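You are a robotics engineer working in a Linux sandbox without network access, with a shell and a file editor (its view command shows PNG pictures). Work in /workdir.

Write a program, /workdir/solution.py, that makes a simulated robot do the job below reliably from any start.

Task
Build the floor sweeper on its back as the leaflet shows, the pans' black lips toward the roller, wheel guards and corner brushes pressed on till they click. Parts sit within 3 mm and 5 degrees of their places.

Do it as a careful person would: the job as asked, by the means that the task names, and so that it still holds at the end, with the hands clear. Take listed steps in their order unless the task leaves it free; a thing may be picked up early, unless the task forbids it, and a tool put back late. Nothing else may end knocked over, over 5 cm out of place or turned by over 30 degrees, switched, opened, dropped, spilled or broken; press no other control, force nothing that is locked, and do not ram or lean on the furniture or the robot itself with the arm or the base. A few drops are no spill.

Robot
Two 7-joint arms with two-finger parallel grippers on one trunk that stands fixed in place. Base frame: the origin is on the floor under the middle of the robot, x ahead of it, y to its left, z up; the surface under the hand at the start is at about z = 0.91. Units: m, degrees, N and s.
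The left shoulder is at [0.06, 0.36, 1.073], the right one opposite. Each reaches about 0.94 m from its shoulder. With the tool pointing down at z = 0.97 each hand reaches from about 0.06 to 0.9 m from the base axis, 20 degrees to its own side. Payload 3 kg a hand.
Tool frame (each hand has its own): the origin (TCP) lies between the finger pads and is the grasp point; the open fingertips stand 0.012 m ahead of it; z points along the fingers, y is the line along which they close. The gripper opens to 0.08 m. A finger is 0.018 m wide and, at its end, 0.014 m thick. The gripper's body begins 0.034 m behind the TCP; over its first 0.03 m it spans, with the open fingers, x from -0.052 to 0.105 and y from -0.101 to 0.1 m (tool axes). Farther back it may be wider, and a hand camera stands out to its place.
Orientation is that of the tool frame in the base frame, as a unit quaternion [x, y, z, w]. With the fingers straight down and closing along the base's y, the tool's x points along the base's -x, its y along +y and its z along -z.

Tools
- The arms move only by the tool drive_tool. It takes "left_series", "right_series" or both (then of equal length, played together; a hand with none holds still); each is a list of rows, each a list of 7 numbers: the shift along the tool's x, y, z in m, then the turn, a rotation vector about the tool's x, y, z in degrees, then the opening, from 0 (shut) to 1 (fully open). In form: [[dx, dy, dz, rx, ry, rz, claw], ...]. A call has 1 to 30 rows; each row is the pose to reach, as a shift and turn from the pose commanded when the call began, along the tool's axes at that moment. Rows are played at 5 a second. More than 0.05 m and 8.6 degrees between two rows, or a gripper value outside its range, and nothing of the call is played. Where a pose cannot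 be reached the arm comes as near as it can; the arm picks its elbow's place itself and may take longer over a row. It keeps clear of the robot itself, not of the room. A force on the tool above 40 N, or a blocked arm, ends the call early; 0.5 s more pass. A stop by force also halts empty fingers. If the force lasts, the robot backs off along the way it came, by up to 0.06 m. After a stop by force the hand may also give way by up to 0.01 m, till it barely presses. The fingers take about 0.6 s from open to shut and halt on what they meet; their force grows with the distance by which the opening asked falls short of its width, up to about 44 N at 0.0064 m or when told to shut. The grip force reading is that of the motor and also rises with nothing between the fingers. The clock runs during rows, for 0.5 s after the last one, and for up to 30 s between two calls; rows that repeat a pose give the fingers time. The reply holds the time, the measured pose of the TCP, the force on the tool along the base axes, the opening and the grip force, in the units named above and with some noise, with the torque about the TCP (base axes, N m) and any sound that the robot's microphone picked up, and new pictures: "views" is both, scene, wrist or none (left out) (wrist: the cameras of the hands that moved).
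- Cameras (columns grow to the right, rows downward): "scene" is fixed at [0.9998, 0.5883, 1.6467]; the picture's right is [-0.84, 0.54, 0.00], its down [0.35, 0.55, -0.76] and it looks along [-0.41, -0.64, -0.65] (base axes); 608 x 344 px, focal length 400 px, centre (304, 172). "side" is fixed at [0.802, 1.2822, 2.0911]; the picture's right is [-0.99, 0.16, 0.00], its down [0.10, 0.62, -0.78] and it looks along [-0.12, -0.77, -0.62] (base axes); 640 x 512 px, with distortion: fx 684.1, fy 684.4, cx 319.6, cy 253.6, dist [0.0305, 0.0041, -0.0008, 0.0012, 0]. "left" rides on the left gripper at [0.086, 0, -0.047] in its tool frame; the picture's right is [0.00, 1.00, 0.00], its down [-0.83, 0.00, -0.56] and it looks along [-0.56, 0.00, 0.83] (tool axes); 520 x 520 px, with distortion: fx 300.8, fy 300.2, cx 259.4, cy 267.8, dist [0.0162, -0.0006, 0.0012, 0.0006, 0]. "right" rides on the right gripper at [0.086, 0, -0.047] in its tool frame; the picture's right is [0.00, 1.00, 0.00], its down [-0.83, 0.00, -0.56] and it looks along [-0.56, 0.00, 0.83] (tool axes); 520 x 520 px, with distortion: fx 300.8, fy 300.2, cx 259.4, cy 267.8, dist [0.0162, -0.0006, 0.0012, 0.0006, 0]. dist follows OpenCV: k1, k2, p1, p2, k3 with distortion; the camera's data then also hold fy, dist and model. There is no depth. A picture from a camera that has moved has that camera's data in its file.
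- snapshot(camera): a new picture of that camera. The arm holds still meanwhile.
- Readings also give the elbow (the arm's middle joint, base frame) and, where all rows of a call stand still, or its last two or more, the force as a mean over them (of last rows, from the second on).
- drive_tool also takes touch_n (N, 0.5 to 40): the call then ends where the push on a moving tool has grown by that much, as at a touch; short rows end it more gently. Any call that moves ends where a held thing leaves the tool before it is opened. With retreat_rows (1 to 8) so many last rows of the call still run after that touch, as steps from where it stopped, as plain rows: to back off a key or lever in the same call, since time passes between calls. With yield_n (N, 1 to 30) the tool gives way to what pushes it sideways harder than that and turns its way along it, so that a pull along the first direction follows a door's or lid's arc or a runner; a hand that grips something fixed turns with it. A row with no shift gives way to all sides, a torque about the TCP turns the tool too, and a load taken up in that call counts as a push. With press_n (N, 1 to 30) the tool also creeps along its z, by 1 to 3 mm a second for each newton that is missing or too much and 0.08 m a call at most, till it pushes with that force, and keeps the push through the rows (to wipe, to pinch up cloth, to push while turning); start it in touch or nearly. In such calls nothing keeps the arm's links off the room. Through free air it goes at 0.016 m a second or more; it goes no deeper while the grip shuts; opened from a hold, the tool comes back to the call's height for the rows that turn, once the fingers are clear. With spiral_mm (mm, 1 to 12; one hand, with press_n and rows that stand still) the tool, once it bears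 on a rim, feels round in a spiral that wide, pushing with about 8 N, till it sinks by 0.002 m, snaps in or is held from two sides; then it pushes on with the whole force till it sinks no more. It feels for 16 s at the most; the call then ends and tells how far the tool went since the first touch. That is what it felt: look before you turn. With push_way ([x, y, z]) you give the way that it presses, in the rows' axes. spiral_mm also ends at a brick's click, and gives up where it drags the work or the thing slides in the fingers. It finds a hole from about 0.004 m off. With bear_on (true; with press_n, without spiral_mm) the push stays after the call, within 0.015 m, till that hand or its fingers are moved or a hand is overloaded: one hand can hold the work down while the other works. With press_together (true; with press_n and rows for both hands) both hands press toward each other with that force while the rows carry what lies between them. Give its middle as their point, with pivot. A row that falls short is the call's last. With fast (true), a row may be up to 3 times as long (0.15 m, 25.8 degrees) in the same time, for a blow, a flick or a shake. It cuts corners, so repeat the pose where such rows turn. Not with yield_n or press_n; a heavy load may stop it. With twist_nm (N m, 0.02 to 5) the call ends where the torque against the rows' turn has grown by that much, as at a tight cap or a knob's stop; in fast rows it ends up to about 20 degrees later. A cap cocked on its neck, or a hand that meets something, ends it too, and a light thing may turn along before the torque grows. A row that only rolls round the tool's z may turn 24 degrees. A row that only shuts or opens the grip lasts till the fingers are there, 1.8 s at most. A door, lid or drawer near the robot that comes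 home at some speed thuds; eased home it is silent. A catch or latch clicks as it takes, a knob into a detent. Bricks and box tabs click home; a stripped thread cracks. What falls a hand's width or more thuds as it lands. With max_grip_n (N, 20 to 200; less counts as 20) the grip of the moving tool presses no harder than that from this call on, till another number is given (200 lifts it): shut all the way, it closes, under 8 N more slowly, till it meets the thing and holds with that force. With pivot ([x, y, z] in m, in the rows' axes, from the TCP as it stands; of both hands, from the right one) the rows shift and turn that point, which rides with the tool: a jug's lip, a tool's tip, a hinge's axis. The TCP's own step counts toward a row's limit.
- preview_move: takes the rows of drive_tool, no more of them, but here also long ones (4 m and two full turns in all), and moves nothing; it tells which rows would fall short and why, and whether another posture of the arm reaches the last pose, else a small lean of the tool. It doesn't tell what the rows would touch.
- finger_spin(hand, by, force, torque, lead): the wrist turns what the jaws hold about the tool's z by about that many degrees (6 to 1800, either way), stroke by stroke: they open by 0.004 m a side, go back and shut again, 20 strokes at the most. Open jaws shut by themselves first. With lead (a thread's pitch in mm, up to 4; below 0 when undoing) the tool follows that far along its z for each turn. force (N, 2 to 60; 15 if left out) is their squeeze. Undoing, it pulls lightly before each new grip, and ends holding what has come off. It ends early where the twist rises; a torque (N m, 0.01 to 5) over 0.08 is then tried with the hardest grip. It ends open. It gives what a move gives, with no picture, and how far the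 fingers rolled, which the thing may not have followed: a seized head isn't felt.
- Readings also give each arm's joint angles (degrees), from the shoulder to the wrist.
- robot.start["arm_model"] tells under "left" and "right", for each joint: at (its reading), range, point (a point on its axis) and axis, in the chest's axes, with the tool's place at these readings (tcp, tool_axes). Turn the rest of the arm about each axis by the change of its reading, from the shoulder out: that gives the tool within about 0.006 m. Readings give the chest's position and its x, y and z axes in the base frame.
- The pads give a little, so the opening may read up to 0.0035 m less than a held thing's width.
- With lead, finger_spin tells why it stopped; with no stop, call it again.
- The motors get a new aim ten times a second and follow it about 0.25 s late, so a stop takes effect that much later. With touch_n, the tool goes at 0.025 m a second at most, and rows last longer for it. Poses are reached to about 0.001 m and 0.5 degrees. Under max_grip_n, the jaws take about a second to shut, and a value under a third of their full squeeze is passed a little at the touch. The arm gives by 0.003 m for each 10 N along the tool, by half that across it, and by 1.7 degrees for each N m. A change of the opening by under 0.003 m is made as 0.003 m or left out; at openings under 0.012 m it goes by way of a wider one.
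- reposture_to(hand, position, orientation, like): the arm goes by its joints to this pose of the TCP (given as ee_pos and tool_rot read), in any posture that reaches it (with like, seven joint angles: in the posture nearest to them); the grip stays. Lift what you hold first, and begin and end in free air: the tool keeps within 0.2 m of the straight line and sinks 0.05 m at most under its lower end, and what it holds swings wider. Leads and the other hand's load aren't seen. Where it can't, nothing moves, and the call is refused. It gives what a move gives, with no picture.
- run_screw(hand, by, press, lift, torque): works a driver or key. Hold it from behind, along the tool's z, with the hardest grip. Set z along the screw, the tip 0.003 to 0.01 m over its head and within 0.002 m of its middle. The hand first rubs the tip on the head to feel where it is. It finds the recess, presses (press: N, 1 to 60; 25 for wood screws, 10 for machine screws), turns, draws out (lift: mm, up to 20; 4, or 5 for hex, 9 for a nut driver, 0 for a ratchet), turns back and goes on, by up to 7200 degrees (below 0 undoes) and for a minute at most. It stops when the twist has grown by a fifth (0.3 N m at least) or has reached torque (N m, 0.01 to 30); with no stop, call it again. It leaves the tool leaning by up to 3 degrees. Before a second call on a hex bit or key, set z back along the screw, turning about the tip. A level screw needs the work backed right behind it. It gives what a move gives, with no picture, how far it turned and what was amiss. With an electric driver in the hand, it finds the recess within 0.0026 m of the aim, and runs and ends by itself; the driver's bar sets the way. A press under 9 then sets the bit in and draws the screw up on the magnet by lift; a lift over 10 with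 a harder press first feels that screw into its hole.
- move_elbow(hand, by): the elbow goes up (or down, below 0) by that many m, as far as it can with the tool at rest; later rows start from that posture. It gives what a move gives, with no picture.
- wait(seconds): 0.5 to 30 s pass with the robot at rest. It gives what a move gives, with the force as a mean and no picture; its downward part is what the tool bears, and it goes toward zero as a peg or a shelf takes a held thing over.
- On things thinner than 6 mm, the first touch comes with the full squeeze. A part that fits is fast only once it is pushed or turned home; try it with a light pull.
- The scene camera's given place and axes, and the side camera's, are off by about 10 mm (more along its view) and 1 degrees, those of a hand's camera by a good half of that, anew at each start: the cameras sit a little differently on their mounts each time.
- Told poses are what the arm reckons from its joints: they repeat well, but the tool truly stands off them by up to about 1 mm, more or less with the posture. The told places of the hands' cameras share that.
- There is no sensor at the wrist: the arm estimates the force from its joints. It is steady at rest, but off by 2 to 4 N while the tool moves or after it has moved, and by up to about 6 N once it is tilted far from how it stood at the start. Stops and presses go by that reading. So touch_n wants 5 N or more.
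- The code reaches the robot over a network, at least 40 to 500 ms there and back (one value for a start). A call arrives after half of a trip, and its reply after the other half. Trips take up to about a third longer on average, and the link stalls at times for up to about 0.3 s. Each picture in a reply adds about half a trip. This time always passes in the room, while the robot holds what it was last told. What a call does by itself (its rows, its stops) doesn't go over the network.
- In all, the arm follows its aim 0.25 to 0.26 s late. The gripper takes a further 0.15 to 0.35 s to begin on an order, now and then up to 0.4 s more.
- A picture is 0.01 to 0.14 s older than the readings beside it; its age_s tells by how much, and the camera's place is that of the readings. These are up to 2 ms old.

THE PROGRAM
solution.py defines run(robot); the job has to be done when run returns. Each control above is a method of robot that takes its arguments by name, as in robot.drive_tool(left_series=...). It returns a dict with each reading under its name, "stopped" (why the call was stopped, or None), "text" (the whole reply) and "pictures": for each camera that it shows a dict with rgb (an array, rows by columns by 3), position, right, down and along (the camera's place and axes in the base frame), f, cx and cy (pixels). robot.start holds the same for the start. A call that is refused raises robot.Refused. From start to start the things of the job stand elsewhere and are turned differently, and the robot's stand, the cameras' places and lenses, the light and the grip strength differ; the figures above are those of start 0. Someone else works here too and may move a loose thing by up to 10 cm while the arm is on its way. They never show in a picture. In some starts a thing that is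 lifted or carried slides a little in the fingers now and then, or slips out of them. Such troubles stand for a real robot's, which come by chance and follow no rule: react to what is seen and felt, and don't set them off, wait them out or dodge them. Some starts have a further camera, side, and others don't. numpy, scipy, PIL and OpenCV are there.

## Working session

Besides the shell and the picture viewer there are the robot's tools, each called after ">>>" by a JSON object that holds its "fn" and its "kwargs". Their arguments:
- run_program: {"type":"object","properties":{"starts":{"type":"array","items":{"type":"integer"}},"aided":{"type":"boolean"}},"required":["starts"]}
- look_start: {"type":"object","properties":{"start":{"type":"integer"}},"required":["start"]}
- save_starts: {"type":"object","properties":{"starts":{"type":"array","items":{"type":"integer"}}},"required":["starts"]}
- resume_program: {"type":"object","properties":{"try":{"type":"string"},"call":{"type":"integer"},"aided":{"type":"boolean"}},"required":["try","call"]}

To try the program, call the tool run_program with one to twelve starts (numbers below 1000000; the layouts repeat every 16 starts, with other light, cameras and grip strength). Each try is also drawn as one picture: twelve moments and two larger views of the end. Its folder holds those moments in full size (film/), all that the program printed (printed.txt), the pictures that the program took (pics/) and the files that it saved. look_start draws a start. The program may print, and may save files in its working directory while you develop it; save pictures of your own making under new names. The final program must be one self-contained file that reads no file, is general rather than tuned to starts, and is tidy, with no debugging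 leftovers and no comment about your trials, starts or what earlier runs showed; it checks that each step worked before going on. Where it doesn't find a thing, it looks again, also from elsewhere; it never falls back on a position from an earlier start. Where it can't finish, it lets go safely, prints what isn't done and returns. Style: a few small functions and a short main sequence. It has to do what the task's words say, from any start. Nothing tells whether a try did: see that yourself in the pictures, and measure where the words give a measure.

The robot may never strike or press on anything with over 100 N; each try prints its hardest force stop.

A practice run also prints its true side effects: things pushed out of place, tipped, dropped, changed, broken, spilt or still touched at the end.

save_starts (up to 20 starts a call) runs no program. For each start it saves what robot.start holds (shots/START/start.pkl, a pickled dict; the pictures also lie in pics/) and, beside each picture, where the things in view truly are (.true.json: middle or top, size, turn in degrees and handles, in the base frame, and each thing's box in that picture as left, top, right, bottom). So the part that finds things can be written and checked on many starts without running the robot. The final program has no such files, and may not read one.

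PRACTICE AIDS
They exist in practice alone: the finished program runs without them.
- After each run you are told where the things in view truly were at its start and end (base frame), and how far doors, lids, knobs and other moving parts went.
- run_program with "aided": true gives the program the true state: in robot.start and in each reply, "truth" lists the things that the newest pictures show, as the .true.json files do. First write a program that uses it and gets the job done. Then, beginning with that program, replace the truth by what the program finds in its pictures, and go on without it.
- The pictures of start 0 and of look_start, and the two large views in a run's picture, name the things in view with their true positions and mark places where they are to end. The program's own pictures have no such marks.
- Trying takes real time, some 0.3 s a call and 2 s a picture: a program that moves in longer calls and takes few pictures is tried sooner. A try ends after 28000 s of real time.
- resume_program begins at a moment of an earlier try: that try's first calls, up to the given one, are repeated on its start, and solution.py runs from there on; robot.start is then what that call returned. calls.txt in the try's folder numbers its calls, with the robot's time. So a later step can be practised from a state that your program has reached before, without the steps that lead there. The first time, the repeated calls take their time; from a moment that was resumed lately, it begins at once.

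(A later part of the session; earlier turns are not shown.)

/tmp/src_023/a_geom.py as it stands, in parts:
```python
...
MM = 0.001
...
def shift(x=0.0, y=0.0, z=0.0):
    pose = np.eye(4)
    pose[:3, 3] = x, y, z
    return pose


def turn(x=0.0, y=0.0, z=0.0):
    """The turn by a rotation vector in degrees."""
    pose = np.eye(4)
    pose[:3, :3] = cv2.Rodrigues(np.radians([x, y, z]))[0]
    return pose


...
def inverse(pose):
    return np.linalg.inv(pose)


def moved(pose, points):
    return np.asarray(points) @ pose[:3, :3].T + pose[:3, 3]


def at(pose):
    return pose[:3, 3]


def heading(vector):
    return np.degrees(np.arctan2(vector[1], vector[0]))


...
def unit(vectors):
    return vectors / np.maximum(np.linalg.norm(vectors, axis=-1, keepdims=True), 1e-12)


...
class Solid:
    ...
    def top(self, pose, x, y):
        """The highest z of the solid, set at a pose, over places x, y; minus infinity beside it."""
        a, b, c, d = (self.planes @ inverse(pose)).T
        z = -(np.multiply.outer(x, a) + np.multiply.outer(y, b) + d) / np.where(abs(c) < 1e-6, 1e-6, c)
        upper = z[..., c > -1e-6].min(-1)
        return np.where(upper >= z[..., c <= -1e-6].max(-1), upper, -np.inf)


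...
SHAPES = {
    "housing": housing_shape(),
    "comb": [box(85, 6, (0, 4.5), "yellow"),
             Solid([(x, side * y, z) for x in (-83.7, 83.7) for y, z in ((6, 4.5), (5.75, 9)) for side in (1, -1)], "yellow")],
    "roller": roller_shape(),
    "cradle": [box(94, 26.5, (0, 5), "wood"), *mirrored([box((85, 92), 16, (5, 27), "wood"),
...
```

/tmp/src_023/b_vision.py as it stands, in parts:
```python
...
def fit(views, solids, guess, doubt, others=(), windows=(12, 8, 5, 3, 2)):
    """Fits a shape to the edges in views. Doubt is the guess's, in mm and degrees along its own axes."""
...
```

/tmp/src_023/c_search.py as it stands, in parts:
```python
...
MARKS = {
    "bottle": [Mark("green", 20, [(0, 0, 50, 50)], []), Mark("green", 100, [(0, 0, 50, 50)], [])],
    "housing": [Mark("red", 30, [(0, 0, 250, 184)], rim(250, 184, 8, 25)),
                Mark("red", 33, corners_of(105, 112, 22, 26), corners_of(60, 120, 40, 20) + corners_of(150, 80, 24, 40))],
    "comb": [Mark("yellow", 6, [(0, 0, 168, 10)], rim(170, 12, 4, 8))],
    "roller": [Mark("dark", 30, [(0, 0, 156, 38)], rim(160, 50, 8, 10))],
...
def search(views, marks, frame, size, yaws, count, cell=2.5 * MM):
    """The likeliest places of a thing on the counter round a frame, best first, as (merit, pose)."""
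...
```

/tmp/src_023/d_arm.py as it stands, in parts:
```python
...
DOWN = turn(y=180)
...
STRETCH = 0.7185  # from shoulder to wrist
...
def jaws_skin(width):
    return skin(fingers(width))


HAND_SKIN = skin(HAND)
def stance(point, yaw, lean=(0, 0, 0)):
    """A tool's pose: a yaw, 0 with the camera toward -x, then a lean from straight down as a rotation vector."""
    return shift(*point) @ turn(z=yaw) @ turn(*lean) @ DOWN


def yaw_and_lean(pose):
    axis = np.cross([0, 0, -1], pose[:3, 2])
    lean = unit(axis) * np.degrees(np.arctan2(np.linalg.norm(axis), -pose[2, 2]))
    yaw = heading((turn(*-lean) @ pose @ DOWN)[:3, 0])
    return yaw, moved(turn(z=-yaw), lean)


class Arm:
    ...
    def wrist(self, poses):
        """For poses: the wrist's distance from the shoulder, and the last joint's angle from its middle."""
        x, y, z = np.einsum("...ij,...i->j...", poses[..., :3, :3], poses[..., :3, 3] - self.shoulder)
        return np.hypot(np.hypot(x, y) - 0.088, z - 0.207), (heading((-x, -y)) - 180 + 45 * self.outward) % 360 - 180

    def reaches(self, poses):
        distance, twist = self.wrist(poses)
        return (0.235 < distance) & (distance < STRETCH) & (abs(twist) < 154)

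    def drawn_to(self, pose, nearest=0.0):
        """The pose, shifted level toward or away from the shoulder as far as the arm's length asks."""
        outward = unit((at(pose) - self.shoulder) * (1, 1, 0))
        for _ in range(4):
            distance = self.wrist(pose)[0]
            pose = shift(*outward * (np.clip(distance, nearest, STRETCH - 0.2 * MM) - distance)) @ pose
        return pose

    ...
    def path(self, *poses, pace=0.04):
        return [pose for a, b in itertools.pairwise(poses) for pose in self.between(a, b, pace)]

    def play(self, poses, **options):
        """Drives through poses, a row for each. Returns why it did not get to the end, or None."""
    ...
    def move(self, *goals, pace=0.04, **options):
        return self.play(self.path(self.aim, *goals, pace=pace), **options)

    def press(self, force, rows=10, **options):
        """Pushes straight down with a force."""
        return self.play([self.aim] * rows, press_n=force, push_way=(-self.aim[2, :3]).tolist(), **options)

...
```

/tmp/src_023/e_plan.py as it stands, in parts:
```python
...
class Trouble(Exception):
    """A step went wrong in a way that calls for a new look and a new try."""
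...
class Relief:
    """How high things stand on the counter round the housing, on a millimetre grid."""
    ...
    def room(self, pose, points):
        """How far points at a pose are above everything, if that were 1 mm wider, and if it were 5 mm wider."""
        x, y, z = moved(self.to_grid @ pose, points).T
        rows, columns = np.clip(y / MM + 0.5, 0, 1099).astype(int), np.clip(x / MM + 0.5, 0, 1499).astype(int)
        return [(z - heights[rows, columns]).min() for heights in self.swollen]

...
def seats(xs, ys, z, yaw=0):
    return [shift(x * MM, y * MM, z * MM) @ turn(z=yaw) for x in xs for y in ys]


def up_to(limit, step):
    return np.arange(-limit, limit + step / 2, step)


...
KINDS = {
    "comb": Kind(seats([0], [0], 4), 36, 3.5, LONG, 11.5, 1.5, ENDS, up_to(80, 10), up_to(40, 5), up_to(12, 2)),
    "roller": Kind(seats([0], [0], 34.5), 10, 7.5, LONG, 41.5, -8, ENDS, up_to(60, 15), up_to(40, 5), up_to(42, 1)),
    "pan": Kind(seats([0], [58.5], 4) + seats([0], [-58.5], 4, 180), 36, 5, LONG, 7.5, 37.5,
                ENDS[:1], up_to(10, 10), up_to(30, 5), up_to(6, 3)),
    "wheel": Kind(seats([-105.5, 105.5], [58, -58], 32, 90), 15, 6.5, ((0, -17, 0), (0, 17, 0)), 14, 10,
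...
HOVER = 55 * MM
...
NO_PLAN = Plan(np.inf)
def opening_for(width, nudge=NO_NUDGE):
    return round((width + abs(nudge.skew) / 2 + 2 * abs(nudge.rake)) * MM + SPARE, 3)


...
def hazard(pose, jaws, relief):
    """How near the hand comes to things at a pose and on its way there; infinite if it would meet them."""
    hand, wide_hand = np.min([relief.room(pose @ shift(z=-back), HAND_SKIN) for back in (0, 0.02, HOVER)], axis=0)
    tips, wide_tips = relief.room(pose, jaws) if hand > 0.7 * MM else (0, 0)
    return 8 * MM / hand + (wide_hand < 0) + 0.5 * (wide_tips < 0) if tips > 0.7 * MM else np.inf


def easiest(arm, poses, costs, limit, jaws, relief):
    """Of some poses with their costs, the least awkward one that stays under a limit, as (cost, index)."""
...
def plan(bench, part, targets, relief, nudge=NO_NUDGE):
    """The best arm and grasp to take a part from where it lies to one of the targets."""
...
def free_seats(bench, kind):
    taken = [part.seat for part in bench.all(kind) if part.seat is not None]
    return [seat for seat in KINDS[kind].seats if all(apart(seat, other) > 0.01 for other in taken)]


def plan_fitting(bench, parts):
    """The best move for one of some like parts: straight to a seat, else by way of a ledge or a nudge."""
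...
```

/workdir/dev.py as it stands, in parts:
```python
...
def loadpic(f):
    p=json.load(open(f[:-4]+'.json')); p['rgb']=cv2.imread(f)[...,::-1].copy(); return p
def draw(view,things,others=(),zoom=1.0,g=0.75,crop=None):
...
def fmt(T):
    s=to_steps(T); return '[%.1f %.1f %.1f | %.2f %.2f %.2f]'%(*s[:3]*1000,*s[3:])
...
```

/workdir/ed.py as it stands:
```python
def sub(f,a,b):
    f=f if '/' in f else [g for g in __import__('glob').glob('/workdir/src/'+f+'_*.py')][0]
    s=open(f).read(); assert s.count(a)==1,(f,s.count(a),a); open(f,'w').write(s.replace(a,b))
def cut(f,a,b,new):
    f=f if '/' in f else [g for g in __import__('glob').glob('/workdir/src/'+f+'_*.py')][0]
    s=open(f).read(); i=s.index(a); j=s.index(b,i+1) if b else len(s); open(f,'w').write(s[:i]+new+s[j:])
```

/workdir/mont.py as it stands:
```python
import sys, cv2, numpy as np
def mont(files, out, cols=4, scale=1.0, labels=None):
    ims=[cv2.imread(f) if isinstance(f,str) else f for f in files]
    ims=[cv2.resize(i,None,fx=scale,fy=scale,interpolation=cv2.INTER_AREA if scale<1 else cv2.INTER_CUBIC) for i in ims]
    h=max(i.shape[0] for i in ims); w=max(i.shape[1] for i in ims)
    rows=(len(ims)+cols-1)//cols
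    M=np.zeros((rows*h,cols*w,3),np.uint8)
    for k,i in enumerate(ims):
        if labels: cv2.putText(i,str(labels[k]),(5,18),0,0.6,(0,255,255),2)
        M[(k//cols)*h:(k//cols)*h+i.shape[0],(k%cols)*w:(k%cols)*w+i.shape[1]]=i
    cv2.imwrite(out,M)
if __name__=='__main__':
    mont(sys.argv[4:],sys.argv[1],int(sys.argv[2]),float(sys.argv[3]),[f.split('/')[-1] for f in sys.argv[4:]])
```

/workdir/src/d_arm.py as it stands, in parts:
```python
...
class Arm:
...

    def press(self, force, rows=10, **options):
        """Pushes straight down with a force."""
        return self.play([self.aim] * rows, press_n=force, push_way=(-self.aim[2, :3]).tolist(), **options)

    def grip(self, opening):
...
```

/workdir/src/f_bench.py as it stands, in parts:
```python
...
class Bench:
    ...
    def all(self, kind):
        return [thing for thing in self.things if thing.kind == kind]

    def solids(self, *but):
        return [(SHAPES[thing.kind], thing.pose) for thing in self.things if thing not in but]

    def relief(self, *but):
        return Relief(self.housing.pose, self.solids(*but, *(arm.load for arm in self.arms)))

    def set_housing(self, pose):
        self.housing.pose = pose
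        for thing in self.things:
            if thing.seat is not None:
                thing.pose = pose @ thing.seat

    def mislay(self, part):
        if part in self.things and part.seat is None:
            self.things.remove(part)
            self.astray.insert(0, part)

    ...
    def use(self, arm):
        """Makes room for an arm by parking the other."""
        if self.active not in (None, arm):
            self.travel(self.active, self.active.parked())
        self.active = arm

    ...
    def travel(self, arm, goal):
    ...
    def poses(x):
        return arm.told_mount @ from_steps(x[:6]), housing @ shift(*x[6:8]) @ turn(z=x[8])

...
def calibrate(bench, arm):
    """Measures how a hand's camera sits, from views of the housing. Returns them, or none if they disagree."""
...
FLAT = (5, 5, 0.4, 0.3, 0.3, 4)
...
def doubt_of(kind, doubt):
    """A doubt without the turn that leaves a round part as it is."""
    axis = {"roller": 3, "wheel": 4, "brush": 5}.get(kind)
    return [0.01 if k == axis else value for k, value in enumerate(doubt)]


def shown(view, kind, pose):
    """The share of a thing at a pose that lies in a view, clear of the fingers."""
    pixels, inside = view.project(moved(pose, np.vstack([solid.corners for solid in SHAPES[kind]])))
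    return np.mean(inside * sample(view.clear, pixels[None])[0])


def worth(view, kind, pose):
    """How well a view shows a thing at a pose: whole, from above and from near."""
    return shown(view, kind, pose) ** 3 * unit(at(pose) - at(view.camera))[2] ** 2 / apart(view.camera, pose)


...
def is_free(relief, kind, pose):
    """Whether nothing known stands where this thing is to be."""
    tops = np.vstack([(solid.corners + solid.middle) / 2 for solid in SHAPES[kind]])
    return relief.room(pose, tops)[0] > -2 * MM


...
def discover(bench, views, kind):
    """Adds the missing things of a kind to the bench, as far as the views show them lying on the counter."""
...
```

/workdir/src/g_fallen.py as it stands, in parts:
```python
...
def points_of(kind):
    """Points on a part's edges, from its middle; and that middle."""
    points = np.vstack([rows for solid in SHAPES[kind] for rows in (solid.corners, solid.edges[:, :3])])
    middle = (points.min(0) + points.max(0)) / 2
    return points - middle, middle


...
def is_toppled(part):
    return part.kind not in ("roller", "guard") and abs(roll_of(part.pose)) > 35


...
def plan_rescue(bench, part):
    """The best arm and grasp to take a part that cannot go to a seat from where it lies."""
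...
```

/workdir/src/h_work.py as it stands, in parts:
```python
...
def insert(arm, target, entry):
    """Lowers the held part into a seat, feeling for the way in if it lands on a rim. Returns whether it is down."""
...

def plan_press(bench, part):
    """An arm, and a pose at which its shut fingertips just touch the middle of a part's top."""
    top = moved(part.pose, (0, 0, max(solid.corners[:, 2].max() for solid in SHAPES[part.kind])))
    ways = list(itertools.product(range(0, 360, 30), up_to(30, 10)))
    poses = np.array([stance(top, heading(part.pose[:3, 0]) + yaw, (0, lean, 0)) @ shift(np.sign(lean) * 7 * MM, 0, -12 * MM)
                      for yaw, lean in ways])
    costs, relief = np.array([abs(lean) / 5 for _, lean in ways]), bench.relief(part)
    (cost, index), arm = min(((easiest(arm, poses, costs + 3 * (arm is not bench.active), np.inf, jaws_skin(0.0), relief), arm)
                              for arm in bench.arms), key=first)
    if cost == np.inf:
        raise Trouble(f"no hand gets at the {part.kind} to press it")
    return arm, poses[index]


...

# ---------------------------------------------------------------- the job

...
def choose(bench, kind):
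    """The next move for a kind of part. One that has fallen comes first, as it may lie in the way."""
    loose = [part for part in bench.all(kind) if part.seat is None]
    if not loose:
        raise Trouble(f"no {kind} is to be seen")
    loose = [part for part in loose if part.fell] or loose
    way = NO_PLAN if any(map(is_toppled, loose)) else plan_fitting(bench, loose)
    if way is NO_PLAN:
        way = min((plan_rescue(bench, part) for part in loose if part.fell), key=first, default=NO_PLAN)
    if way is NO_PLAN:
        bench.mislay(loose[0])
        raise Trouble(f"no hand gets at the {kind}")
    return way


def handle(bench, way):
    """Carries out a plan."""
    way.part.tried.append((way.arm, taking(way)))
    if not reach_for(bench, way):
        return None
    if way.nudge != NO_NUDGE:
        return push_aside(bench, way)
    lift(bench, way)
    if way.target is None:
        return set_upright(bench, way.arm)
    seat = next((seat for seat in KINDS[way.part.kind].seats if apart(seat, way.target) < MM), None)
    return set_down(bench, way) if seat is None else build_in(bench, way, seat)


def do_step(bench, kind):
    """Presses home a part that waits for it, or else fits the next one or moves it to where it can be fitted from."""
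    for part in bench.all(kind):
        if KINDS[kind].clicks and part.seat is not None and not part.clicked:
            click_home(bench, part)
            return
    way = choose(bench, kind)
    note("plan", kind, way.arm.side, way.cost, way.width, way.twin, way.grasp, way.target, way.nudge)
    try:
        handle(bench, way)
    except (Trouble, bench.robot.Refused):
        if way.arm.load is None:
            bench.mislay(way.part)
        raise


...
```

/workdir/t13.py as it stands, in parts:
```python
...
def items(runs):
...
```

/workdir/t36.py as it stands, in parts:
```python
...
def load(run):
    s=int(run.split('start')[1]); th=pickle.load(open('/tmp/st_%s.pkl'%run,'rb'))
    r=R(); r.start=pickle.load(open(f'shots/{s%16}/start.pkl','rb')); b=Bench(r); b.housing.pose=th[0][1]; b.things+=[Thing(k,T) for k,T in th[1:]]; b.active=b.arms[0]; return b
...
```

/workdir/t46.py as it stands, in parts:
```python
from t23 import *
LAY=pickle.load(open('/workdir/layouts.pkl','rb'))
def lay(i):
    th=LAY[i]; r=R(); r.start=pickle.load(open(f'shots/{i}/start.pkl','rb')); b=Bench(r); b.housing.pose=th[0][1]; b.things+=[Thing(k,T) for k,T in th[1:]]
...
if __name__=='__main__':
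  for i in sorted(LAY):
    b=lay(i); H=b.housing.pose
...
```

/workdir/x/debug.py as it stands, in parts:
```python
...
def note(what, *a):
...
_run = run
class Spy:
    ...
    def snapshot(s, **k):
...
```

View /workdir/v/a.png

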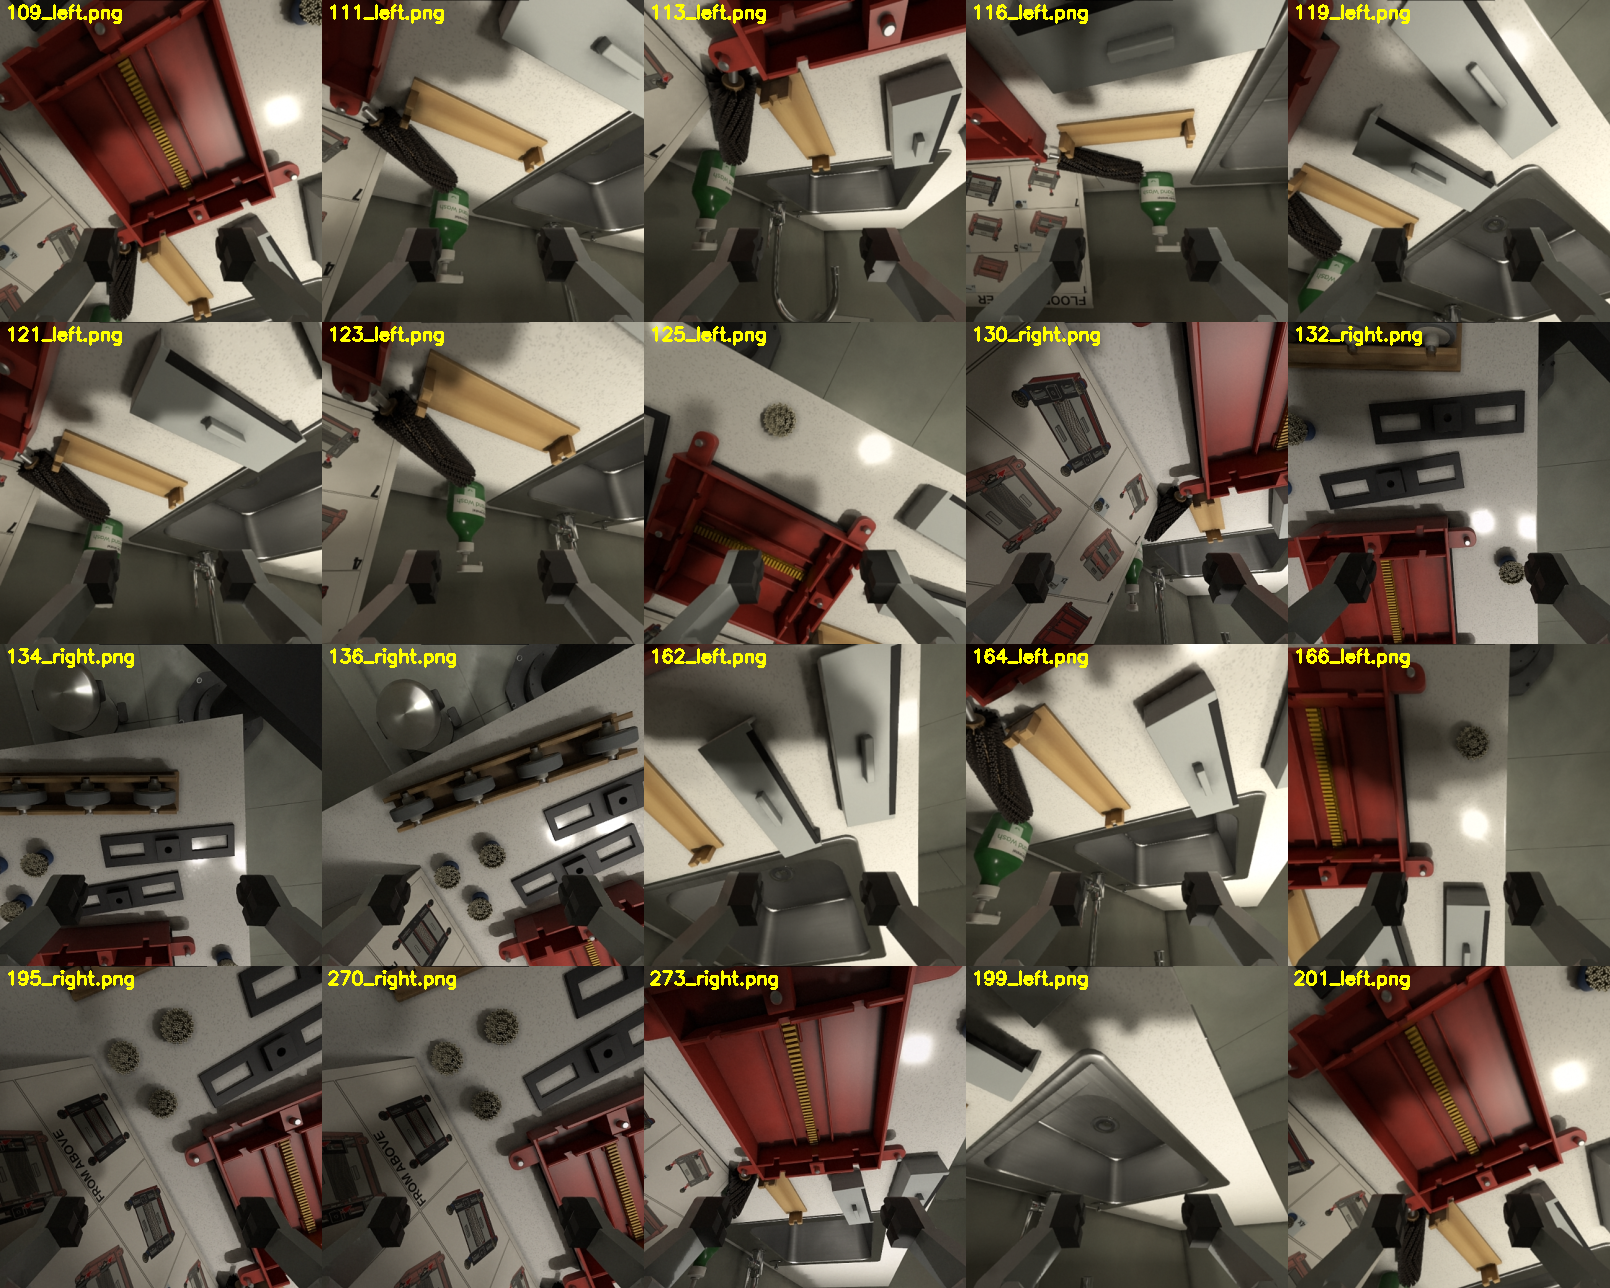

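```bash
cd /workdir && export OMP_NUM_THREADS=1 && cat > t48.py <<'EOF'
from t47 import *
def case(name):
    if name=='150':
        b=lay(6); p=b.all('roller')[0]; p.pose=shift(.985,.064,.931)@turn(z=-171); p.fell=True; c=b.all('comb')[0]; c.seat=KINDS['comb'].seats[0]; b.set_housing(b.housing.pose)
    if name=='133':
        b=lay(5); p=b.all('comb')[0]; p.pose=shift(.907,-.062,.91)@turn(z=-127)
    return b,p
if __name__=='__main__':
    b,p=case('150'); H=b.housing.pose; print(fmt(inverse(H)@p.pose))
    for drop in ([],['leaflet'],['bottle'],['housing'],['cradle']):
        t=time.time(); rel=b.relief(p,*[t for t in b.things if t.kind in drop]); P=plan(b,p,KINDS['roller'].seats,rel); print(drop,round(P.cost,1),P.arm and (P.arm.side,fmt(P.grasp),fmt(P.twin)),'%.0fs'%(time.time()-t),flush=True)
    t=time.time(); P=plan_fitting(b,[p]); print(round(P.cost,1),P.arm and (P.arm.side,fmt(P.grasp),fmt(P.twin),P.nudge),'%.0fs'%(time.time()-t))
    t=time.time(); P=plan_rescue(b,p); print(round(P.cost,1),P.arm and (P.arm.side,fmt(P.grasp),fmt(P.twin),P.nudge),'%.0fs'%(time.time()-t))
EOF
timeout 500 python3 -u t48.py
```

```text
[-194.6 173.6 21.0 | 0.00 0.00 -33.69]
[] inf None 2s
['leaflet'] inf None 1s
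['bottle'] inf None 2s
['housing'] inf None 2s
['cradle'] inf None 1s
inf None 20s
inf None 0s
```

```bash
cd /workdir && export OMP_NUM_THREADS=1 && cat > t49.py <<'EOF'
from t48 import *
name=sys.argv[1]; b,p=case(name); H=b.housing.pose; rel=b.relief(p)
rels={k:Relief(H,[(SHAPES[k],t.pose) for t in b.all(k)]) for k in('housing','leaflet','bottle','cradle','pan')+(('roller',) if name=='133' else ())}
if name=='150': W=list(itertools.product((50,60,68,74),(0,6),range(-60,61,5),range(-50,51,5),(0,),(0,180))); width=41.5
else: W=list(itertools.product((60,70,80,85),(12,15,18),range(-60,61,5),range(-40,41,5),(0,-15,15),(0,180))); width=11.5
W=np.array(W); poses=np.array([p.pose@shift(o*MM,0,z*MM)@turn(z=s)@turn(x=r)@turn(y=l)@turn(z=e)@DOWN for o,z,l,r,s,e in W])
for arm in b.arms:
    ok=np.where(arm.reaches(poses)&arm.reaches(poses@shift(z=-.01)))[0]; print(arm.side,len(ok),'reachable')
    out=[]
    for k in ok:
        hand=min(rel.room(poses[k]@shift(z=-bk),HAND_SKIN)[0] for bk in(0,.02,HOVER)); tips=rel.room(poses[k],jaws_skin(opening_for(width)))[0]
        out.append((min(hand,tips+5*MM),hand,tips,k))
    for m,hand,tips,k in sorted(out,reverse=True)[:10]:
        print('  ',W[k],'hand %.0f tips %.0f'%(hand*1000,tips*1000),'reach %.0f'%((STRETCH-arm.wrist(poses[k])[0])*1000),'tilt %.0f'%np.degrees(np.arccos(-poses[k][2,2])),{n:round(min(r.room(poses[k]@shift(z=-bk),HAND_SKIN)[0] for bk in(0,.02,HOVER))*1000) for n,r in rels.items()})
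EOF
timeout 280 python3 -u t49.py 150;  timeout 280 python3 -u t49.py 133
```

```text
left 1178 reachable
   [74  6 40  0  0  0] hand -14 tips -19 reach 1 tilt 40 {'housing': -14, 'leaflet': -13, 'bottle': 26, 'cradle': 26, 'pan': 26}
   [74  6 40  5  0  0] hand -16 tips -23 reach 6 tilt 40 {'housing': -16, 'leaflet': 3, 'bottle': 24, 'cradle': 24, 'pan': 24}
   [50  6 45 25  0  0] hand -19 tips -24 reach 3 tilt 50 {'housing': -19, 'leaflet': -2, 'bottle': -2, 'cradle': -12, 'pan': -2}
   [50  6 45 20  0  0] hand -20 tips -22 reach 1 tilt 48 {'housing': -20, 'leaflet': 6, 'bottle': 6, 'cradle': -8, 'pan': 6}
   [74  6 45  0  0  0] hand -20 tips -19 reach 8 tilt 45 {'housing': -20, 'leaflet': -10, 'bottle': 20, 'cradle': 20, 'pan': 20}
   [68  6 45  0  0  0] hand -20 tips -22 reach 3 tilt 45 {'housing': -20, 'leaflet': -16, 'bottle': 20, 'cradle': 20, 'pan': 20}
   [68  6 40  5  0  0] hand -15 tips -25 reach 0 tilt 40 {'housing': -15, 'leaflet': -5, 'bottle': 24, 'cradle': 21, 'pan': 24}
   [74  0 40  0  0  0] hand -20 tips -25 reach 0 tilt 40 {'housing': -20, 'leaflet': -19, 'bottle': 20, 'cradle': 20, 'pan': 20}
   [68  6 25 35  0  0] hand -8 tips -26 reach 4 tilt 42 {'housing': -8, 'leaflet': -8, 'bottle': -8, 'cradle': -8, 'pan': -8}
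   [ 68   6  25  35   0 180] hand -8 tips -26 reach 4 tilt 42 {'housing': -8, 'leaflet': -8, 'bottle': -8, 'cradle': -8, 'pan': -8}
right 0 reachable
left 0 reachable
right 7048 reachable
   [ 80  18  -5  35   0 180] hand -9 tips -6 reach 21 tilt 35 {'housing': -9, 'leaflet': -9, 'bottle': -9, 'cradle': -9, 'pan': -9, 'roller': -9}
   [ 70  18  -5  35   0 180] hand -9 tips -6 reach 13 tilt 35 {'housing': -9, 'leaflet': -9, 'bottle': -9, 'cradle': -9, 'pan': -9, 'roller': -9}
   [ 60  18  -5  35   0 180] hand -9 tips -6 reach 4 tilt 35 {'housing': -9, 'leaflet': -9, 'bottle': -9, 'cradle': -9, 'pan': -9, 'roller': -9}
   [ 80  18 -10  35   0 180] hand -11 tips -6 reach 6 tilt 36 {'housing': -11, 'leaflet': -11, 'bottle': -11, 'cradle': -11, 'pan': -11, 'roller': -11}
   [ 70  18  -5  30   0 180] hand -11 tips -5 reach 5 tilt 30 {'housing': 0, 'leaflet': -11, 'bottle': 0, 'cradle': 0, 'pan': 0, 'roller': 0}
   [ 80  15  -5  35   0 180] hand -12 tips -9 reach 21 tilt 35 {'housing': -12, 'leaflet': -12, 'bottle': -12, 'cradle': -12, 'pan': -12, 'roller': -12}
   [ 70  15  -5  35   0 180] hand -12 tips -9 reach 13 tilt 35 {'housing': -12, 'leaflet': -12, 'bottle': -12, 'cradle': -12, 'pan': -12, 'roller': -12}
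   [ 60  15  -5  35   0 180] hand -12 tips -9 reach 4 tilt 35 {'housing': -12, 'leaflet': -12, 'bottle': -12, 'cradle': -12, 'pan': -12, 'roller': -12}
   [ 60  18 -15  35  15 180] hand -13 tips -7 reach 3 tilt 38 {'housing': -13, 'leaflet': -13, 'bottle': -13, 'cradle': -13, 'pan': -13, 'roller': -13}
   [ 60  18   5  35 -15   0] hand -14 tips -6 reach 8 tilt 35 {'housing': -9, 'leaflet': -9, 'bottle': -9, 'cradle': -14, 'pan': -9, 'roller': -9}
```

```bash
cd /workdir && export OMP_NUM_THREADS=1 && cat > t50.py <<'EOF'
from t48 import *
name=sys.argv[1]; b,p=case(name); H=b.housing.pose; rel=b.relief(p); tip=jaws_skin(0.0)
rels={k:Relief(H,[(SHAPES[k],t.pose) for t in b.all(k)]) for k in('housing','leaflet','bottle','cradle','pan')+(('roller',) if name=='133' else ())}
low=tip[tip[:,2]>0.0119]
for mode,spots in (('top',[(o,0,9) for o in(80,60,40,20,0)]),('behind',[(o,22,1.5) for o in(80,60,40,20,0)])) if name=='133' else (('top',[(o,0,21) for o in(70,50,30,10)]),('behind',[(o,33,-5) for o in(70,50,30)])):
  W=np.array(list(itertools.product(range(len(spots)),range(0,360,10),range(-60,61,10),range(-30,31,10)))); poses=[]
  for s,y,l,r in W:
    T=stance((0,0,0),y,(r,l,0)); pts=moved(T,low); c=pts[pts[:,2]<pts[:,2].min()+.002].mean(0); c[2]=pts[:,2].min()
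    poses.append(shift(*moved(p.pose,np.array(spots[s])*MM)-c)@T)
  poses=np.array(poses)
  for arm in b.arms:
    ok=np.where(arm.reaches(poses)&arm.reaches(poses@shift(z=-.01)))[0]; print(mode,arm.side,len(ok),'reachable')
    out=[]
    for k in ok:
        hand=min(rel.room(poses[k]@shift(z=-bk),HAND_SKIN)[1] for bk in(0,HOVER)); 
        if hand>-5*MM: tips=rel.room(poses[k],tip)[0]; out.append((min(hand,tips+10*MM),hand,tips,k))
    print('  free:',sum(o[0]>2*MM and o[2]>0 for o in out))
    for m,hand,tips,k in sorted(out,reverse=True)[:6]:
        print('  ',spots[W[k][0]],W[k][1:],'hand %.0f tips %.0f'%(hand*1000,tips*1000),'reach %.0f'%((STRETCH-arm.wrist(poses[k])[0])*1000),{n:round(min(r.room(poses[k]@shift(z=-bk),HAND_SKIN)[1] for bk in(0,.02,HOVER))*1000) for n,r in rels.items()})
EOF
timeout 280 python3 -u t50.py 133;  timeout 280 python3 -u t50.py 150
```

```text
top left 138 reachable
  free: 0
top right 3676 reachable
  free: 8
   (60, 0, 9) [130  50   0] hand 11 tips 9 reach 6 {'housing': 11, 'leaflet': 11, 'bottle': 11, 'cradle': 11, 'pan': 11, 'roller': 11}
   (60, 0, 9) [140  50  10] hand 10 tips 9 reach 9 {'housing': 10, 'leaflet': 10, 'bottle': 10, 'cradle': 10, 'pan': 10, 'roller': 10}
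   (60, 0, 9) [120  50 -10] hand 10 tips 9 reach 3 {'housing': 10, 'leaflet': 10, 'bottle': 10, 'cradle': 10, 'pan': 10, 'roller': 10}
   (40, 0, 9) [130  50 -10] hand 8 tips 9 reach 9 {'housing': 10, 'leaflet': 8, 'bottle': 10, 'cradle': 10, 'pan': 10, 'roller': 10}
   (40, 0, 9) [120  50 -20] hand 6 tips 9 reach 9 {'housing': 6, 'leaflet': 6, 'bottle': 6, 'cradle': 6, 'pan': 6, 'roller': 6}
   (60, 0, 9) [120  50 -20] hand 6 tips 9 reach 27 {'housing': 6, 'leaflet': 6, 'bottle': 6, 'cradle': 6, 'pan': 6, 'roller': 6}
behind left 0 reachable
  free: 0
behind right 3058 reachable
  free: 0
top left 491 reachable
  free: 90
   (70, 0, 21) [180  30  30] hand 25 tips 38 reach 4 {'housing': 28, 'leaflet': 34, 'bottle': 34, 'cradle': 25, 'pan': 34}
   (70, 0, 21) [140  30 -30] hand 24 tips 25 reach 4 {'housing': 24, 'leaflet': 34, 'bottle': 34, 'cradle': 34, 'pan': 34}
   (70, 0, 21) [190  30  30] hand 22 tips 42 reach 9 {'housing': 22, 'leaflet': 34, 'bottle': 34, 'cradle': 28, 'pan': 34}
   (70, 0, 21) [ 10 -30 -30] hand 20 tips 42 reach 9 {'housing': 20, 'leaflet': 34, 'bottle': 34, 'cradle': 28, 'pan': 34}
   (70, 0, 21) [200  30  30] hand 20 tips 42 reach 11 {'housing': 20, 'leaflet': 34, 'bottle': 34, 'cradle': 32, 'pan': 34}
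   (70, 0, 21) [170  40  20] hand 19 tips 38 reach 14 {'housing': 19, 'leaflet': 45, 'bottle': 45, 'cradle': 25, 'pan': 45}
top right 0 reachable
  free: 0
behind left 171 reachable
  free: 0
behind right 4 reachable
  free: 0
```

>>> {"fn": "save_starts", "kwargs": {"starts": [150]}}

```text
shots/150: start.pkl, pics/000_scene.true.json, pics/000_right.true.json, pics/000_left.true.json, pics/000_side.true.json
```

```bash
cd /workdir && export OMP_NUM_THREADS=1 && cat > t51.py <<'EOF'
from t48 import *
import dev,os
def recorded(run,s,cal):
    r=R(); r.start=pickle.load(open(f'shots/{s}/start.pkl','rb')); b=lay(s%16); b.robot=r; b.arms=[Arm(r,x) for x in('left','right')]; b.active=b.arms[0]
    f='/tmp/cal_%s.pkl'%run
    if not os.path.exists(f):
        for arm in b.arms:
            vs=[arm.view(loadpic(f'runs/{run}/pics/{k:03d}_{arm.side}.png')) for k in cal[arm.side]]
            dev.circle_housing=lambda bench,arm:(vs,bench.housing.pose); print(len(calibrate(b,arm)))
        pickle.dump(([a.mount for a in b.arms],b.housing.pose),open(f,'wb'))
    ms,H=pickle.load(open(f,'rb')); b.housing.pose=H
    for a,m in zip(b.arms,ms): a.mount=m
    def view(k,w=None):
        g=glob.glob(f'runs/{run}/pics/{k:03d}_*.png')[0]; arm=b.arms['right' in g]; arm.width=w or 0.08; return arm.view(loadpic(g))
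    return b,view
def r150():
    b,view=recorded('030_start150',150,dict(left=(7,10,12,16,18),right=(42,46,50,53,55)))
    c=b.all('comb')[0]; c.seat=KINDS['comb'].seats[0]; b.set_housing(b.housing.pose); return b,view
if __name__=='__main__':
    b,view=r150(); p=b.all('roller')[0]; b.mislay(p); T=shift(.985,.064,.931)@turn(z=-171)
    vs=[view(k,.049) for k in(109,111,113,116,119,121,123)]+[view(130)]
    ims=[]
    for v in vs:
        f=fit([v],SHAPES['roller'],T,doubt_of('roller',FLAT),b.solids()); print(round(f.score,2),fmt(inverse(T)@f.pose),'shown %.2f worth %.2f'%(shown(v,'roller',T),worth(v,'roller',T))); ims.append(draw(v,[(SHAPES['roller'],f.pose)],b.solids()))
    mont(ims,'v/a.png',4,0.8)
    print('free',b.relief().room(T,np.vstack([(s.corners+s.middle)/2 for s in SHAPES['roller']])))
    dev.note=lambda w,*a: print(w,[(round(float(m),2),round(float(f.score),2),fmt(inverse(b.housing.pose)@f.pose)) for m,f in a[2]]) if w=='discover' else None
    print([(round(float(m),2),fmt(inverse(b.housing.pose)@q)) for m,q in search(vs,MARKS['roller'],b.housing.pose@shift(y=.08),(.55,.33),range(-90,90,6),5,3*MM)])
    discover(b,vs,'roller')
EOF
sleep 5; timeout 560 python3 -u t51.py
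```

```text
5
5
0.6 [-1.1 -1.0 0.0 | 0.00 -0.02 -0.16] shown 0.70 worth 0.27
0.75 [-1.7 -0.8 0.0 | 0.00 -0.08 -0.40] shown 1.00 worth 1.17
0.66 [-2.0 -0.5 0.1 | -0.00 -0.01 -0.24] shown 1.00 worth 1.17
0.69 [-0.4 -1.4 -0.1 | -0.00 -0.04 -0.07] shown 1.00 worth 0.50
0.9 [0.5 -1.3 0.0 | -0.00 0.02 -0.20] shown 0.50 worth 0.08
0.66 [0.0 -1.2 0.0 | 0.00 -0.07 -0.26] shown 1.00 worth 0.76
0.65 [-1.3 -1.0 0.0 | -0.00 -0.01 0.18] shown 1.00 worth 1.27
0.76 [-1.5 -0.7 0.0 | 0.00 -0.03 0.14] shown 1.00 worth 0.53
free [np.float64(-0.15425000178813933), np.float64(-0.15425000178813933)]
[(0.73, '[-205.0 176.0 0.0 | 0.00 0.00 -36.00]'), (0.71, '[-187.0 158.0 0.0 | 0.00 0.00 -36.00]'), (0.61, '[-226.0 188.0 0.0 | 0.00 0.00 -36.00]'), (0.55, '[-166.0 146.0 0.0 | 0.00 0.00 -36.00]'), (0.46, '[-238.0 209.0 0.0 | 0.00 0.00 -54.00]')]
discover []
```

```bash
cd /workdir && export OMP_NUM_THREADS=1 && cat > /tmp/e2.py <<'EOF'
import sys; sys.path.insert(0,'/workdir')
from ed import *
sub('f','''    tops = np.vstack([(solid.corners + solid.middle) / 2 for solid in SHAPES[kind]])''',
'''    tops = np.vstack([(solid.corners + solid.middle) / 2 for solid in SHAPES[kind] if solid.radius > 12 * MM])''')
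sub('d','''    def press(self, force, rows=10, **options):
        """Pushes straight down with a force."""
        return self.play([self.aim] * rows, press_n=force, push_way=(-self.aim[2, :3]).tolist(), **options)
''','''    def press(self, force, slide=(0, 0, 0), **options):
        """Pushes straight down with a force, and may slide meanwhile."""
        poses = [shift(*np.multiply(slide, k)) @ self.aim for k in np.linspace(0, 1, 20 if any(slide) else 10)]
        return self.play(poses, press_n=force, push_way=(-self.aim[2, :3]).tolist(), **options)
''')
cut('h','def plan_press(bench, part):','# ---------------------------------------------------------------- the job','''def plan_touch(bench, part, offsets, yaws, leans):
    """An arm, and a pose at which its shut fingertips just touch a part's top."""
    height, relief = max(solid.corners[:, 2].max() for solid in SHAPES[part.kind]), bench.relief(part)
    ways = np.array(list(itertools.product(offsets, yaws, leans)))
    poses = np.array([stance(moved(part.pose, (x * MM, 0, height)), heading(part.pose[:3, 0]) + yaw, (0, lean, 0))
                      @ shift(np.sign(lean) * 7 * MM, 0, -12 * MM) for x, yaw, lean in ways])
    costs = abs(ways[:, 2]) / 5
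    (cost, index), arm = min(((easiest(arm, poses, costs + 3 * (arm is not bench.active), np.inf, jaws_skin(0.0), relief), arm)
                              for arm in bench.arms), key=first)
    if cost == np.inf:
        raise Trouble(f"no hand gets at the {part.kind}")
    return arm, poses[index]


def touch(bench, arm, pose):
    """Sets the shut fingertips down at a pose. Returns whether they met something there."""
    bench.use(arm)
    arm.opening, arm.heard = 0, ""
    bench.travel(arm, arm.drawn_to(shift(z=0.015) @ pose))
    stopped = arm.move(shift(z=-4 * MM) @ pose, pace=0.002, touch_n=6)
    note("top", arm.side, pose, inverse(pose) @ arm.pose, bool(stopped))
    return bool(stopped)


def take_off(arm):
    arm.move(arm.drawn_to(shift(z=0.018) @ arm.aim), pace=0.005)


def click_home(bench, part):
    """Presses on a part's top with the shut fingertips until it clicks."""
    arm, pose = plan_touch(bench, part, [0], range(0, 360, 30), up_to(30, 10))
    touch(bench, arm, pose)
    for force in (22, 26, 30):
        if "snap" not in arm.heard:
            arm.press(force)
            note("pressed", force, inverse(pose) @ arm.pose, arm.reply[arm.side + "_contact_force"])
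    take_off(arm)
    part.clicked = "snap" in arm.heard
    if not part.clicked:
        part.seat = None
        bench.mislay(part)
        raise Trouble(f"the {part.kind} does not click")


def plan_slide(bench, arm, pose, part):
    """The free way over the counter, for a part under the fingertips at a pose, that leads nearest to the robot."""
    relief, points, inward = bench.relief(part), np.add(*points_of(part.kind)), -unit(at(pose) * (1, 1, 0))
    for angle in sorted(up_to(75, 15), key=abs):
        slide = moved(turn(z=angle), inward * 0.045)
        if all(arm.reaches(step @ pose) and hazard(step @ pose, jaws_skin(0.0), relief) < np.inf
               and relief.room(step @ part.pose, points)[0] > -3 * MM for step in (shift(*slide * k / 4) for k in (1, 2, 3, 4))):
            return slide
    raise Trouble(f"the {part.kind} is hemmed in")


def draw_nearer(bench, part):
    """Slides a part that no hand can grip toward the robot, under the shut fingertips."""
    arm, pose = plan_touch(bench, part, KINDS[part.kind].offsets, range(0, 360, 10), up_to(55, 5))
    slide = plan_slide(bench, arm, pose, part)
    note("slide", arm.side, inverse(part.pose) @ pose, slide.round(3))
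    if touch(bench, arm, pose):
        arm.press(6, slide)
        note("slid", inverse(pose) @ arm.pose, arm.reply[arm.side + "_contact_force"])
        part.pose = shift(*slide / 2) @ part.pose
    take_off(arm)


''')
cut('h','''    if way is NO_PLAN:
        bench.mislay(loose[0])''','def handle(','''    return way._replace(part=loose[0]) if way is NO_PLAN else way


''')
sub('h','''    """Carries out a plan."""
''','''    """Carries out a plan, or for want of one draws the part nearer."""
    if way.arm is None:
        if not is_toppled(way.part):
            draw_nearer(bench, way.part)
        raise Trouble(f"the {way.part.kind} could not be gripped where it lay")
''')
sub('h','''    note("plan", kind, way.arm.side, way.cost''','''    note("plan", kind, way.arm and way.arm.side, way.cost''')
sub('h','''        if way.arm.load is None:
            bench.mislay(way.part)''','''        if bench.active.load is None:
            bench.mislay(way.part)''')
EOF
python3 /tmp/e2.py; grep -n "press(" src/*.py; cat > t52.py <<'EOF'
from t48 import *
for name in('133','150'):
    b,p=case(name); t=time.time(); H=b.housing.pose
    try:
        arm,pose=plan_touch(b,p,KINDS[p.kind].offsets,range(0,360,10),up_to(55,5)); print(arm.side,fmt(inverse(p.pose)@pose),yaw_and_lean(pose),hazard(pose,jaws_skin(0.0),b.relief(p)),time.time()-t)
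        print(moved(inverse(H),at(H)+plan_slide(b,arm,pose,p))*1000,time.time()-t)
    except Trouble as e: print(e,time.time()-t)
EOF
python3 -u t52.py
```

```text
src/d_arm.py:129:    def press(self, force, slide=(0, 0, 0), **options):
src/h_work.py:209:        arm.press(8, spiral_mm=4)
src/h_work.py:299:            arm.press(force)
src/h_work.py:326:        arm.press(6, slide)
right [59.6 -2.3 22.7 | -114.08 -95.72 -41.52] (np.float64(133.0), array([6.26372081e-15, 4.00000000e+01, 0.00000000e+00])) 0.708728306962044 3.4264986515045166
[ 10.04452269 -43.86465051   0.        ] 3.5474448204040527
left [62.2 -0.8 34.7 | -24.37 -138.22 -8.87] (np.float64(169.0), array([-2.95887306e-16,  4.00000000e+01,  0.00000000e+00])) 0.5539798527099972 1.4077177047729492
the roller is hemmed in 1.5520901679992676
```

```bash
cd /workdir && python3 - <<'EOF'
from ed import *
sub('h','for part in loose if part.fell), key=first, default=NO_PLAN)','for part in loose), key=first)')
EOF
cat > x/res.py <<'EOF'


STOP_AFTER = ("comb", "roller")
def unfinished(bench):
    return [kind for kind in STOP_AFTER if free_seats(bench, kind)]
def run(robot):
    s = Spy(robot); s.start = dict(robot.start)
    s.start["pictures"] = {c: robot.snapshot(camera=c)["pictures"][c] for c in ("left", "right")}
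    if "arm_model" not in s.start: s.start["arm_model"] = pickle.load(open("/workdir/shots/1/start.pkl", "rb"))["arm_model"]
    _run(s)
EOF
./build.sh x/debug.py x/res.py; sed -n 55,80p runs/028_start133/calls.txt | tr '\n' ';'; sed -n '/^def choose/,/^def do_step/p' src/h_work.py
```

```text
1948 solution.py
55 123.1 s drive_tool;56 123.3 s snapshot;57 126.0 s drive_tool;58 126.2 s snapshot;59 128.7 s drive_tool;60 128.9 s snapshot;61 162.9 s drive_tool;62 163.1 s snapshot;63 166.7 s drive_tool;64 166.9 s snapshot;65 172.4 s drive_tool;66 172.7 s snapshot;67 175.9 s drive_tool;68 176.1 s snapshot;69 181.9 s drive_tool;70 183.4 s drive_tool;71 188.6 s drive_tool;72 190.1 s drive_tool;73 190.3 s snapshot;74 193.3 s drive_tool;75 193.6 s snapshot;76 197.3 s drive_tool;77 197.6 s snapshot;78 231.0 s drive_tool;79 231.2 s snapshot;80 237.0 s drive_tool;def choose(bench, kind):
    """The next move for a kind of part. One that has fallen comes first, as it may lie in the way."""
    loose = [part for part in bench.all(kind) if part.seat is None]
    if not loose:
        raise Trouble(f"no {kind} is to be seen")
    loose = [part for part in loose if part.fell] or loose
    way = NO_PLAN if any(map(is_toppled, loose)) else plan_fitting(bench, loose)
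    if way is NO_PLAN:
        way = min((plan_rescue(bench, part) for part in loose), key=first)
    return way._replace(part=loose[0]) if way is NO_PLAN else way


def handle(bench, way):
    """Carries out a plan, or for want of one draws the part nearer."""
    if way.arm is None:
        if not is_toppled(way.part):
            draw_nearer(bench, way.part)
        raise Trouble(f"the {way.part.kind} could not be gripped where it lay")
    way.part.tried.append((way.arm, taking(way)))
    if not reach_for(bench, way):
        return None
    if way.nudge != NO_NUDGE:
        return push_aside(bench, way)
    lift(bench, way)
    if way.target is None:
        return set_upright(bench, way.arm)
    seat = next((seat for seat in KINDS[way.part.kind].seats if apart(seat, way.target) < MM), None)
    return set_down(bench, way) if seat is None else build_in(bench, way, seat)


def do_step(bench, kind):
```

>>> {"fn": "resume_program", "kwargs": {"try": "028_start133", "call": 70, "aided": true}}

```text
start 133: the program ran to its end; ended at 851 s after 174 calls; force stops 0; side effects: none; picture: runs/032_start133/film.png
truly, at the start (base frame, m): red sweeper housing middle [0.581, -0.003, 0.934], turned -140.0 degrees; yellow comb middle [0.906, 0.006, 0.914], turned -126.0 degrees; brush roller middle [0.857, 0.073, 0.94], turned -135.0 degrees; grey dust pan middle [0.689, 0.237, 0.934], turned -134.0 degrees; grey dust pan middle [0.805, 0.136, 0.934], turned -131.0 degrees; sweeper wheel middle [0.271, -0.205, 0.942], turned -132.0 degrees; sweeper wheel middle [0.328, -0.256, 0.942], turned -132.0 degrees; sweeper wheel middle [0.385, -0.306, 0.942], turned -132.0 degrees; sweeper wheel middle [0.441, -0.357, 0.942], turned -132.0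 degrees; black wheel guard middle [0.429, -0.112, 0.917], turned -129.0 degrees; black wheel guard middle [0.354, -0.157, 0.917], turned -140.0 degrees; corner brush middle [0.526, -0.206, 0.922], turned 43.0 degrees; corner brush middle [0.468, -0.255, 0.922], turned 38.0 degrees; corner brush middle [0.674, -0.163, 0.922], turned 112.0 degrees; corner brush middle [0.565, -0.255, 0.922], turned 53.0 degrees; wheel rack middle [0.357, -0.281, 0.928], turned -132.0 degrees
truly, at the end (base frame, m): red sweeper housing middle [0.581, -0.003, 0.934], turned -140.0 degrees; yellow comb middle [0.907, -0.062, 0.914], turned -127.0 degrees; brush roller middle [0.857, 0.073, 0.94], turned -135.0 degrees; grey dust pan middle [0.689, 0.237, 0.934], turned -134.0 degrees; grey dust pan middle [0.805, 0.136, 0.934], turned -131.0 degrees; sweeper wheel middle [0.271, -0.205, 0.942], turned -132.0 degrees; sweeper wheel middle [0.328, -0.256, 0.942], turned -132.0 degrees; sweeper wheel middle [0.385, -0.306, 0.942], turned -132.0 degrees; sweeper wheel middle [0.441, -0.357, 0.942], turned -132.0 degrees; black wheel guard middle [0.429, -0.112, 0.917], turned -129.0 degrees; black wheel guard middle [0.354, -0.157, 0.917], turned -140.0 degrees; corner brush middle [0.526, -0.206, 0.922], turned 43.0 degrees; corner brush middle [0.468, -0.255, 0.922], turned 38.0 degrees; corner brush middle [0.674, -0.163, 0.922], turned 112.0 degrees; corner brush middle [0.565, -0.255, 0.922], turned 53.0 degrees
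truly, parts that move: top sink unit drawer slides from 0 (shut) to 475 (open) mm: 0 at the start, 0 to 0 on the way, 0 at the end; soap dispenser pump slides from 0 (shut) to 13 (open) mm: -0 at the start, -0 to -0 on the way, -0 at the end
looking again: no comb is to be seen
looking again: no comb is to be seen
looking again: the comb is hemmed in
looking again: no hand gets at the comb
looking again: the comb is hemmed in
looking again: the comb could not be gripped where it lay
looking again: the comb could not be gripped where it lay
looking again: the comb is hemmed in
looking again: the comb is hemmed in
looking again: the comb could not be gripped where it lay
not done: comb, roller
```

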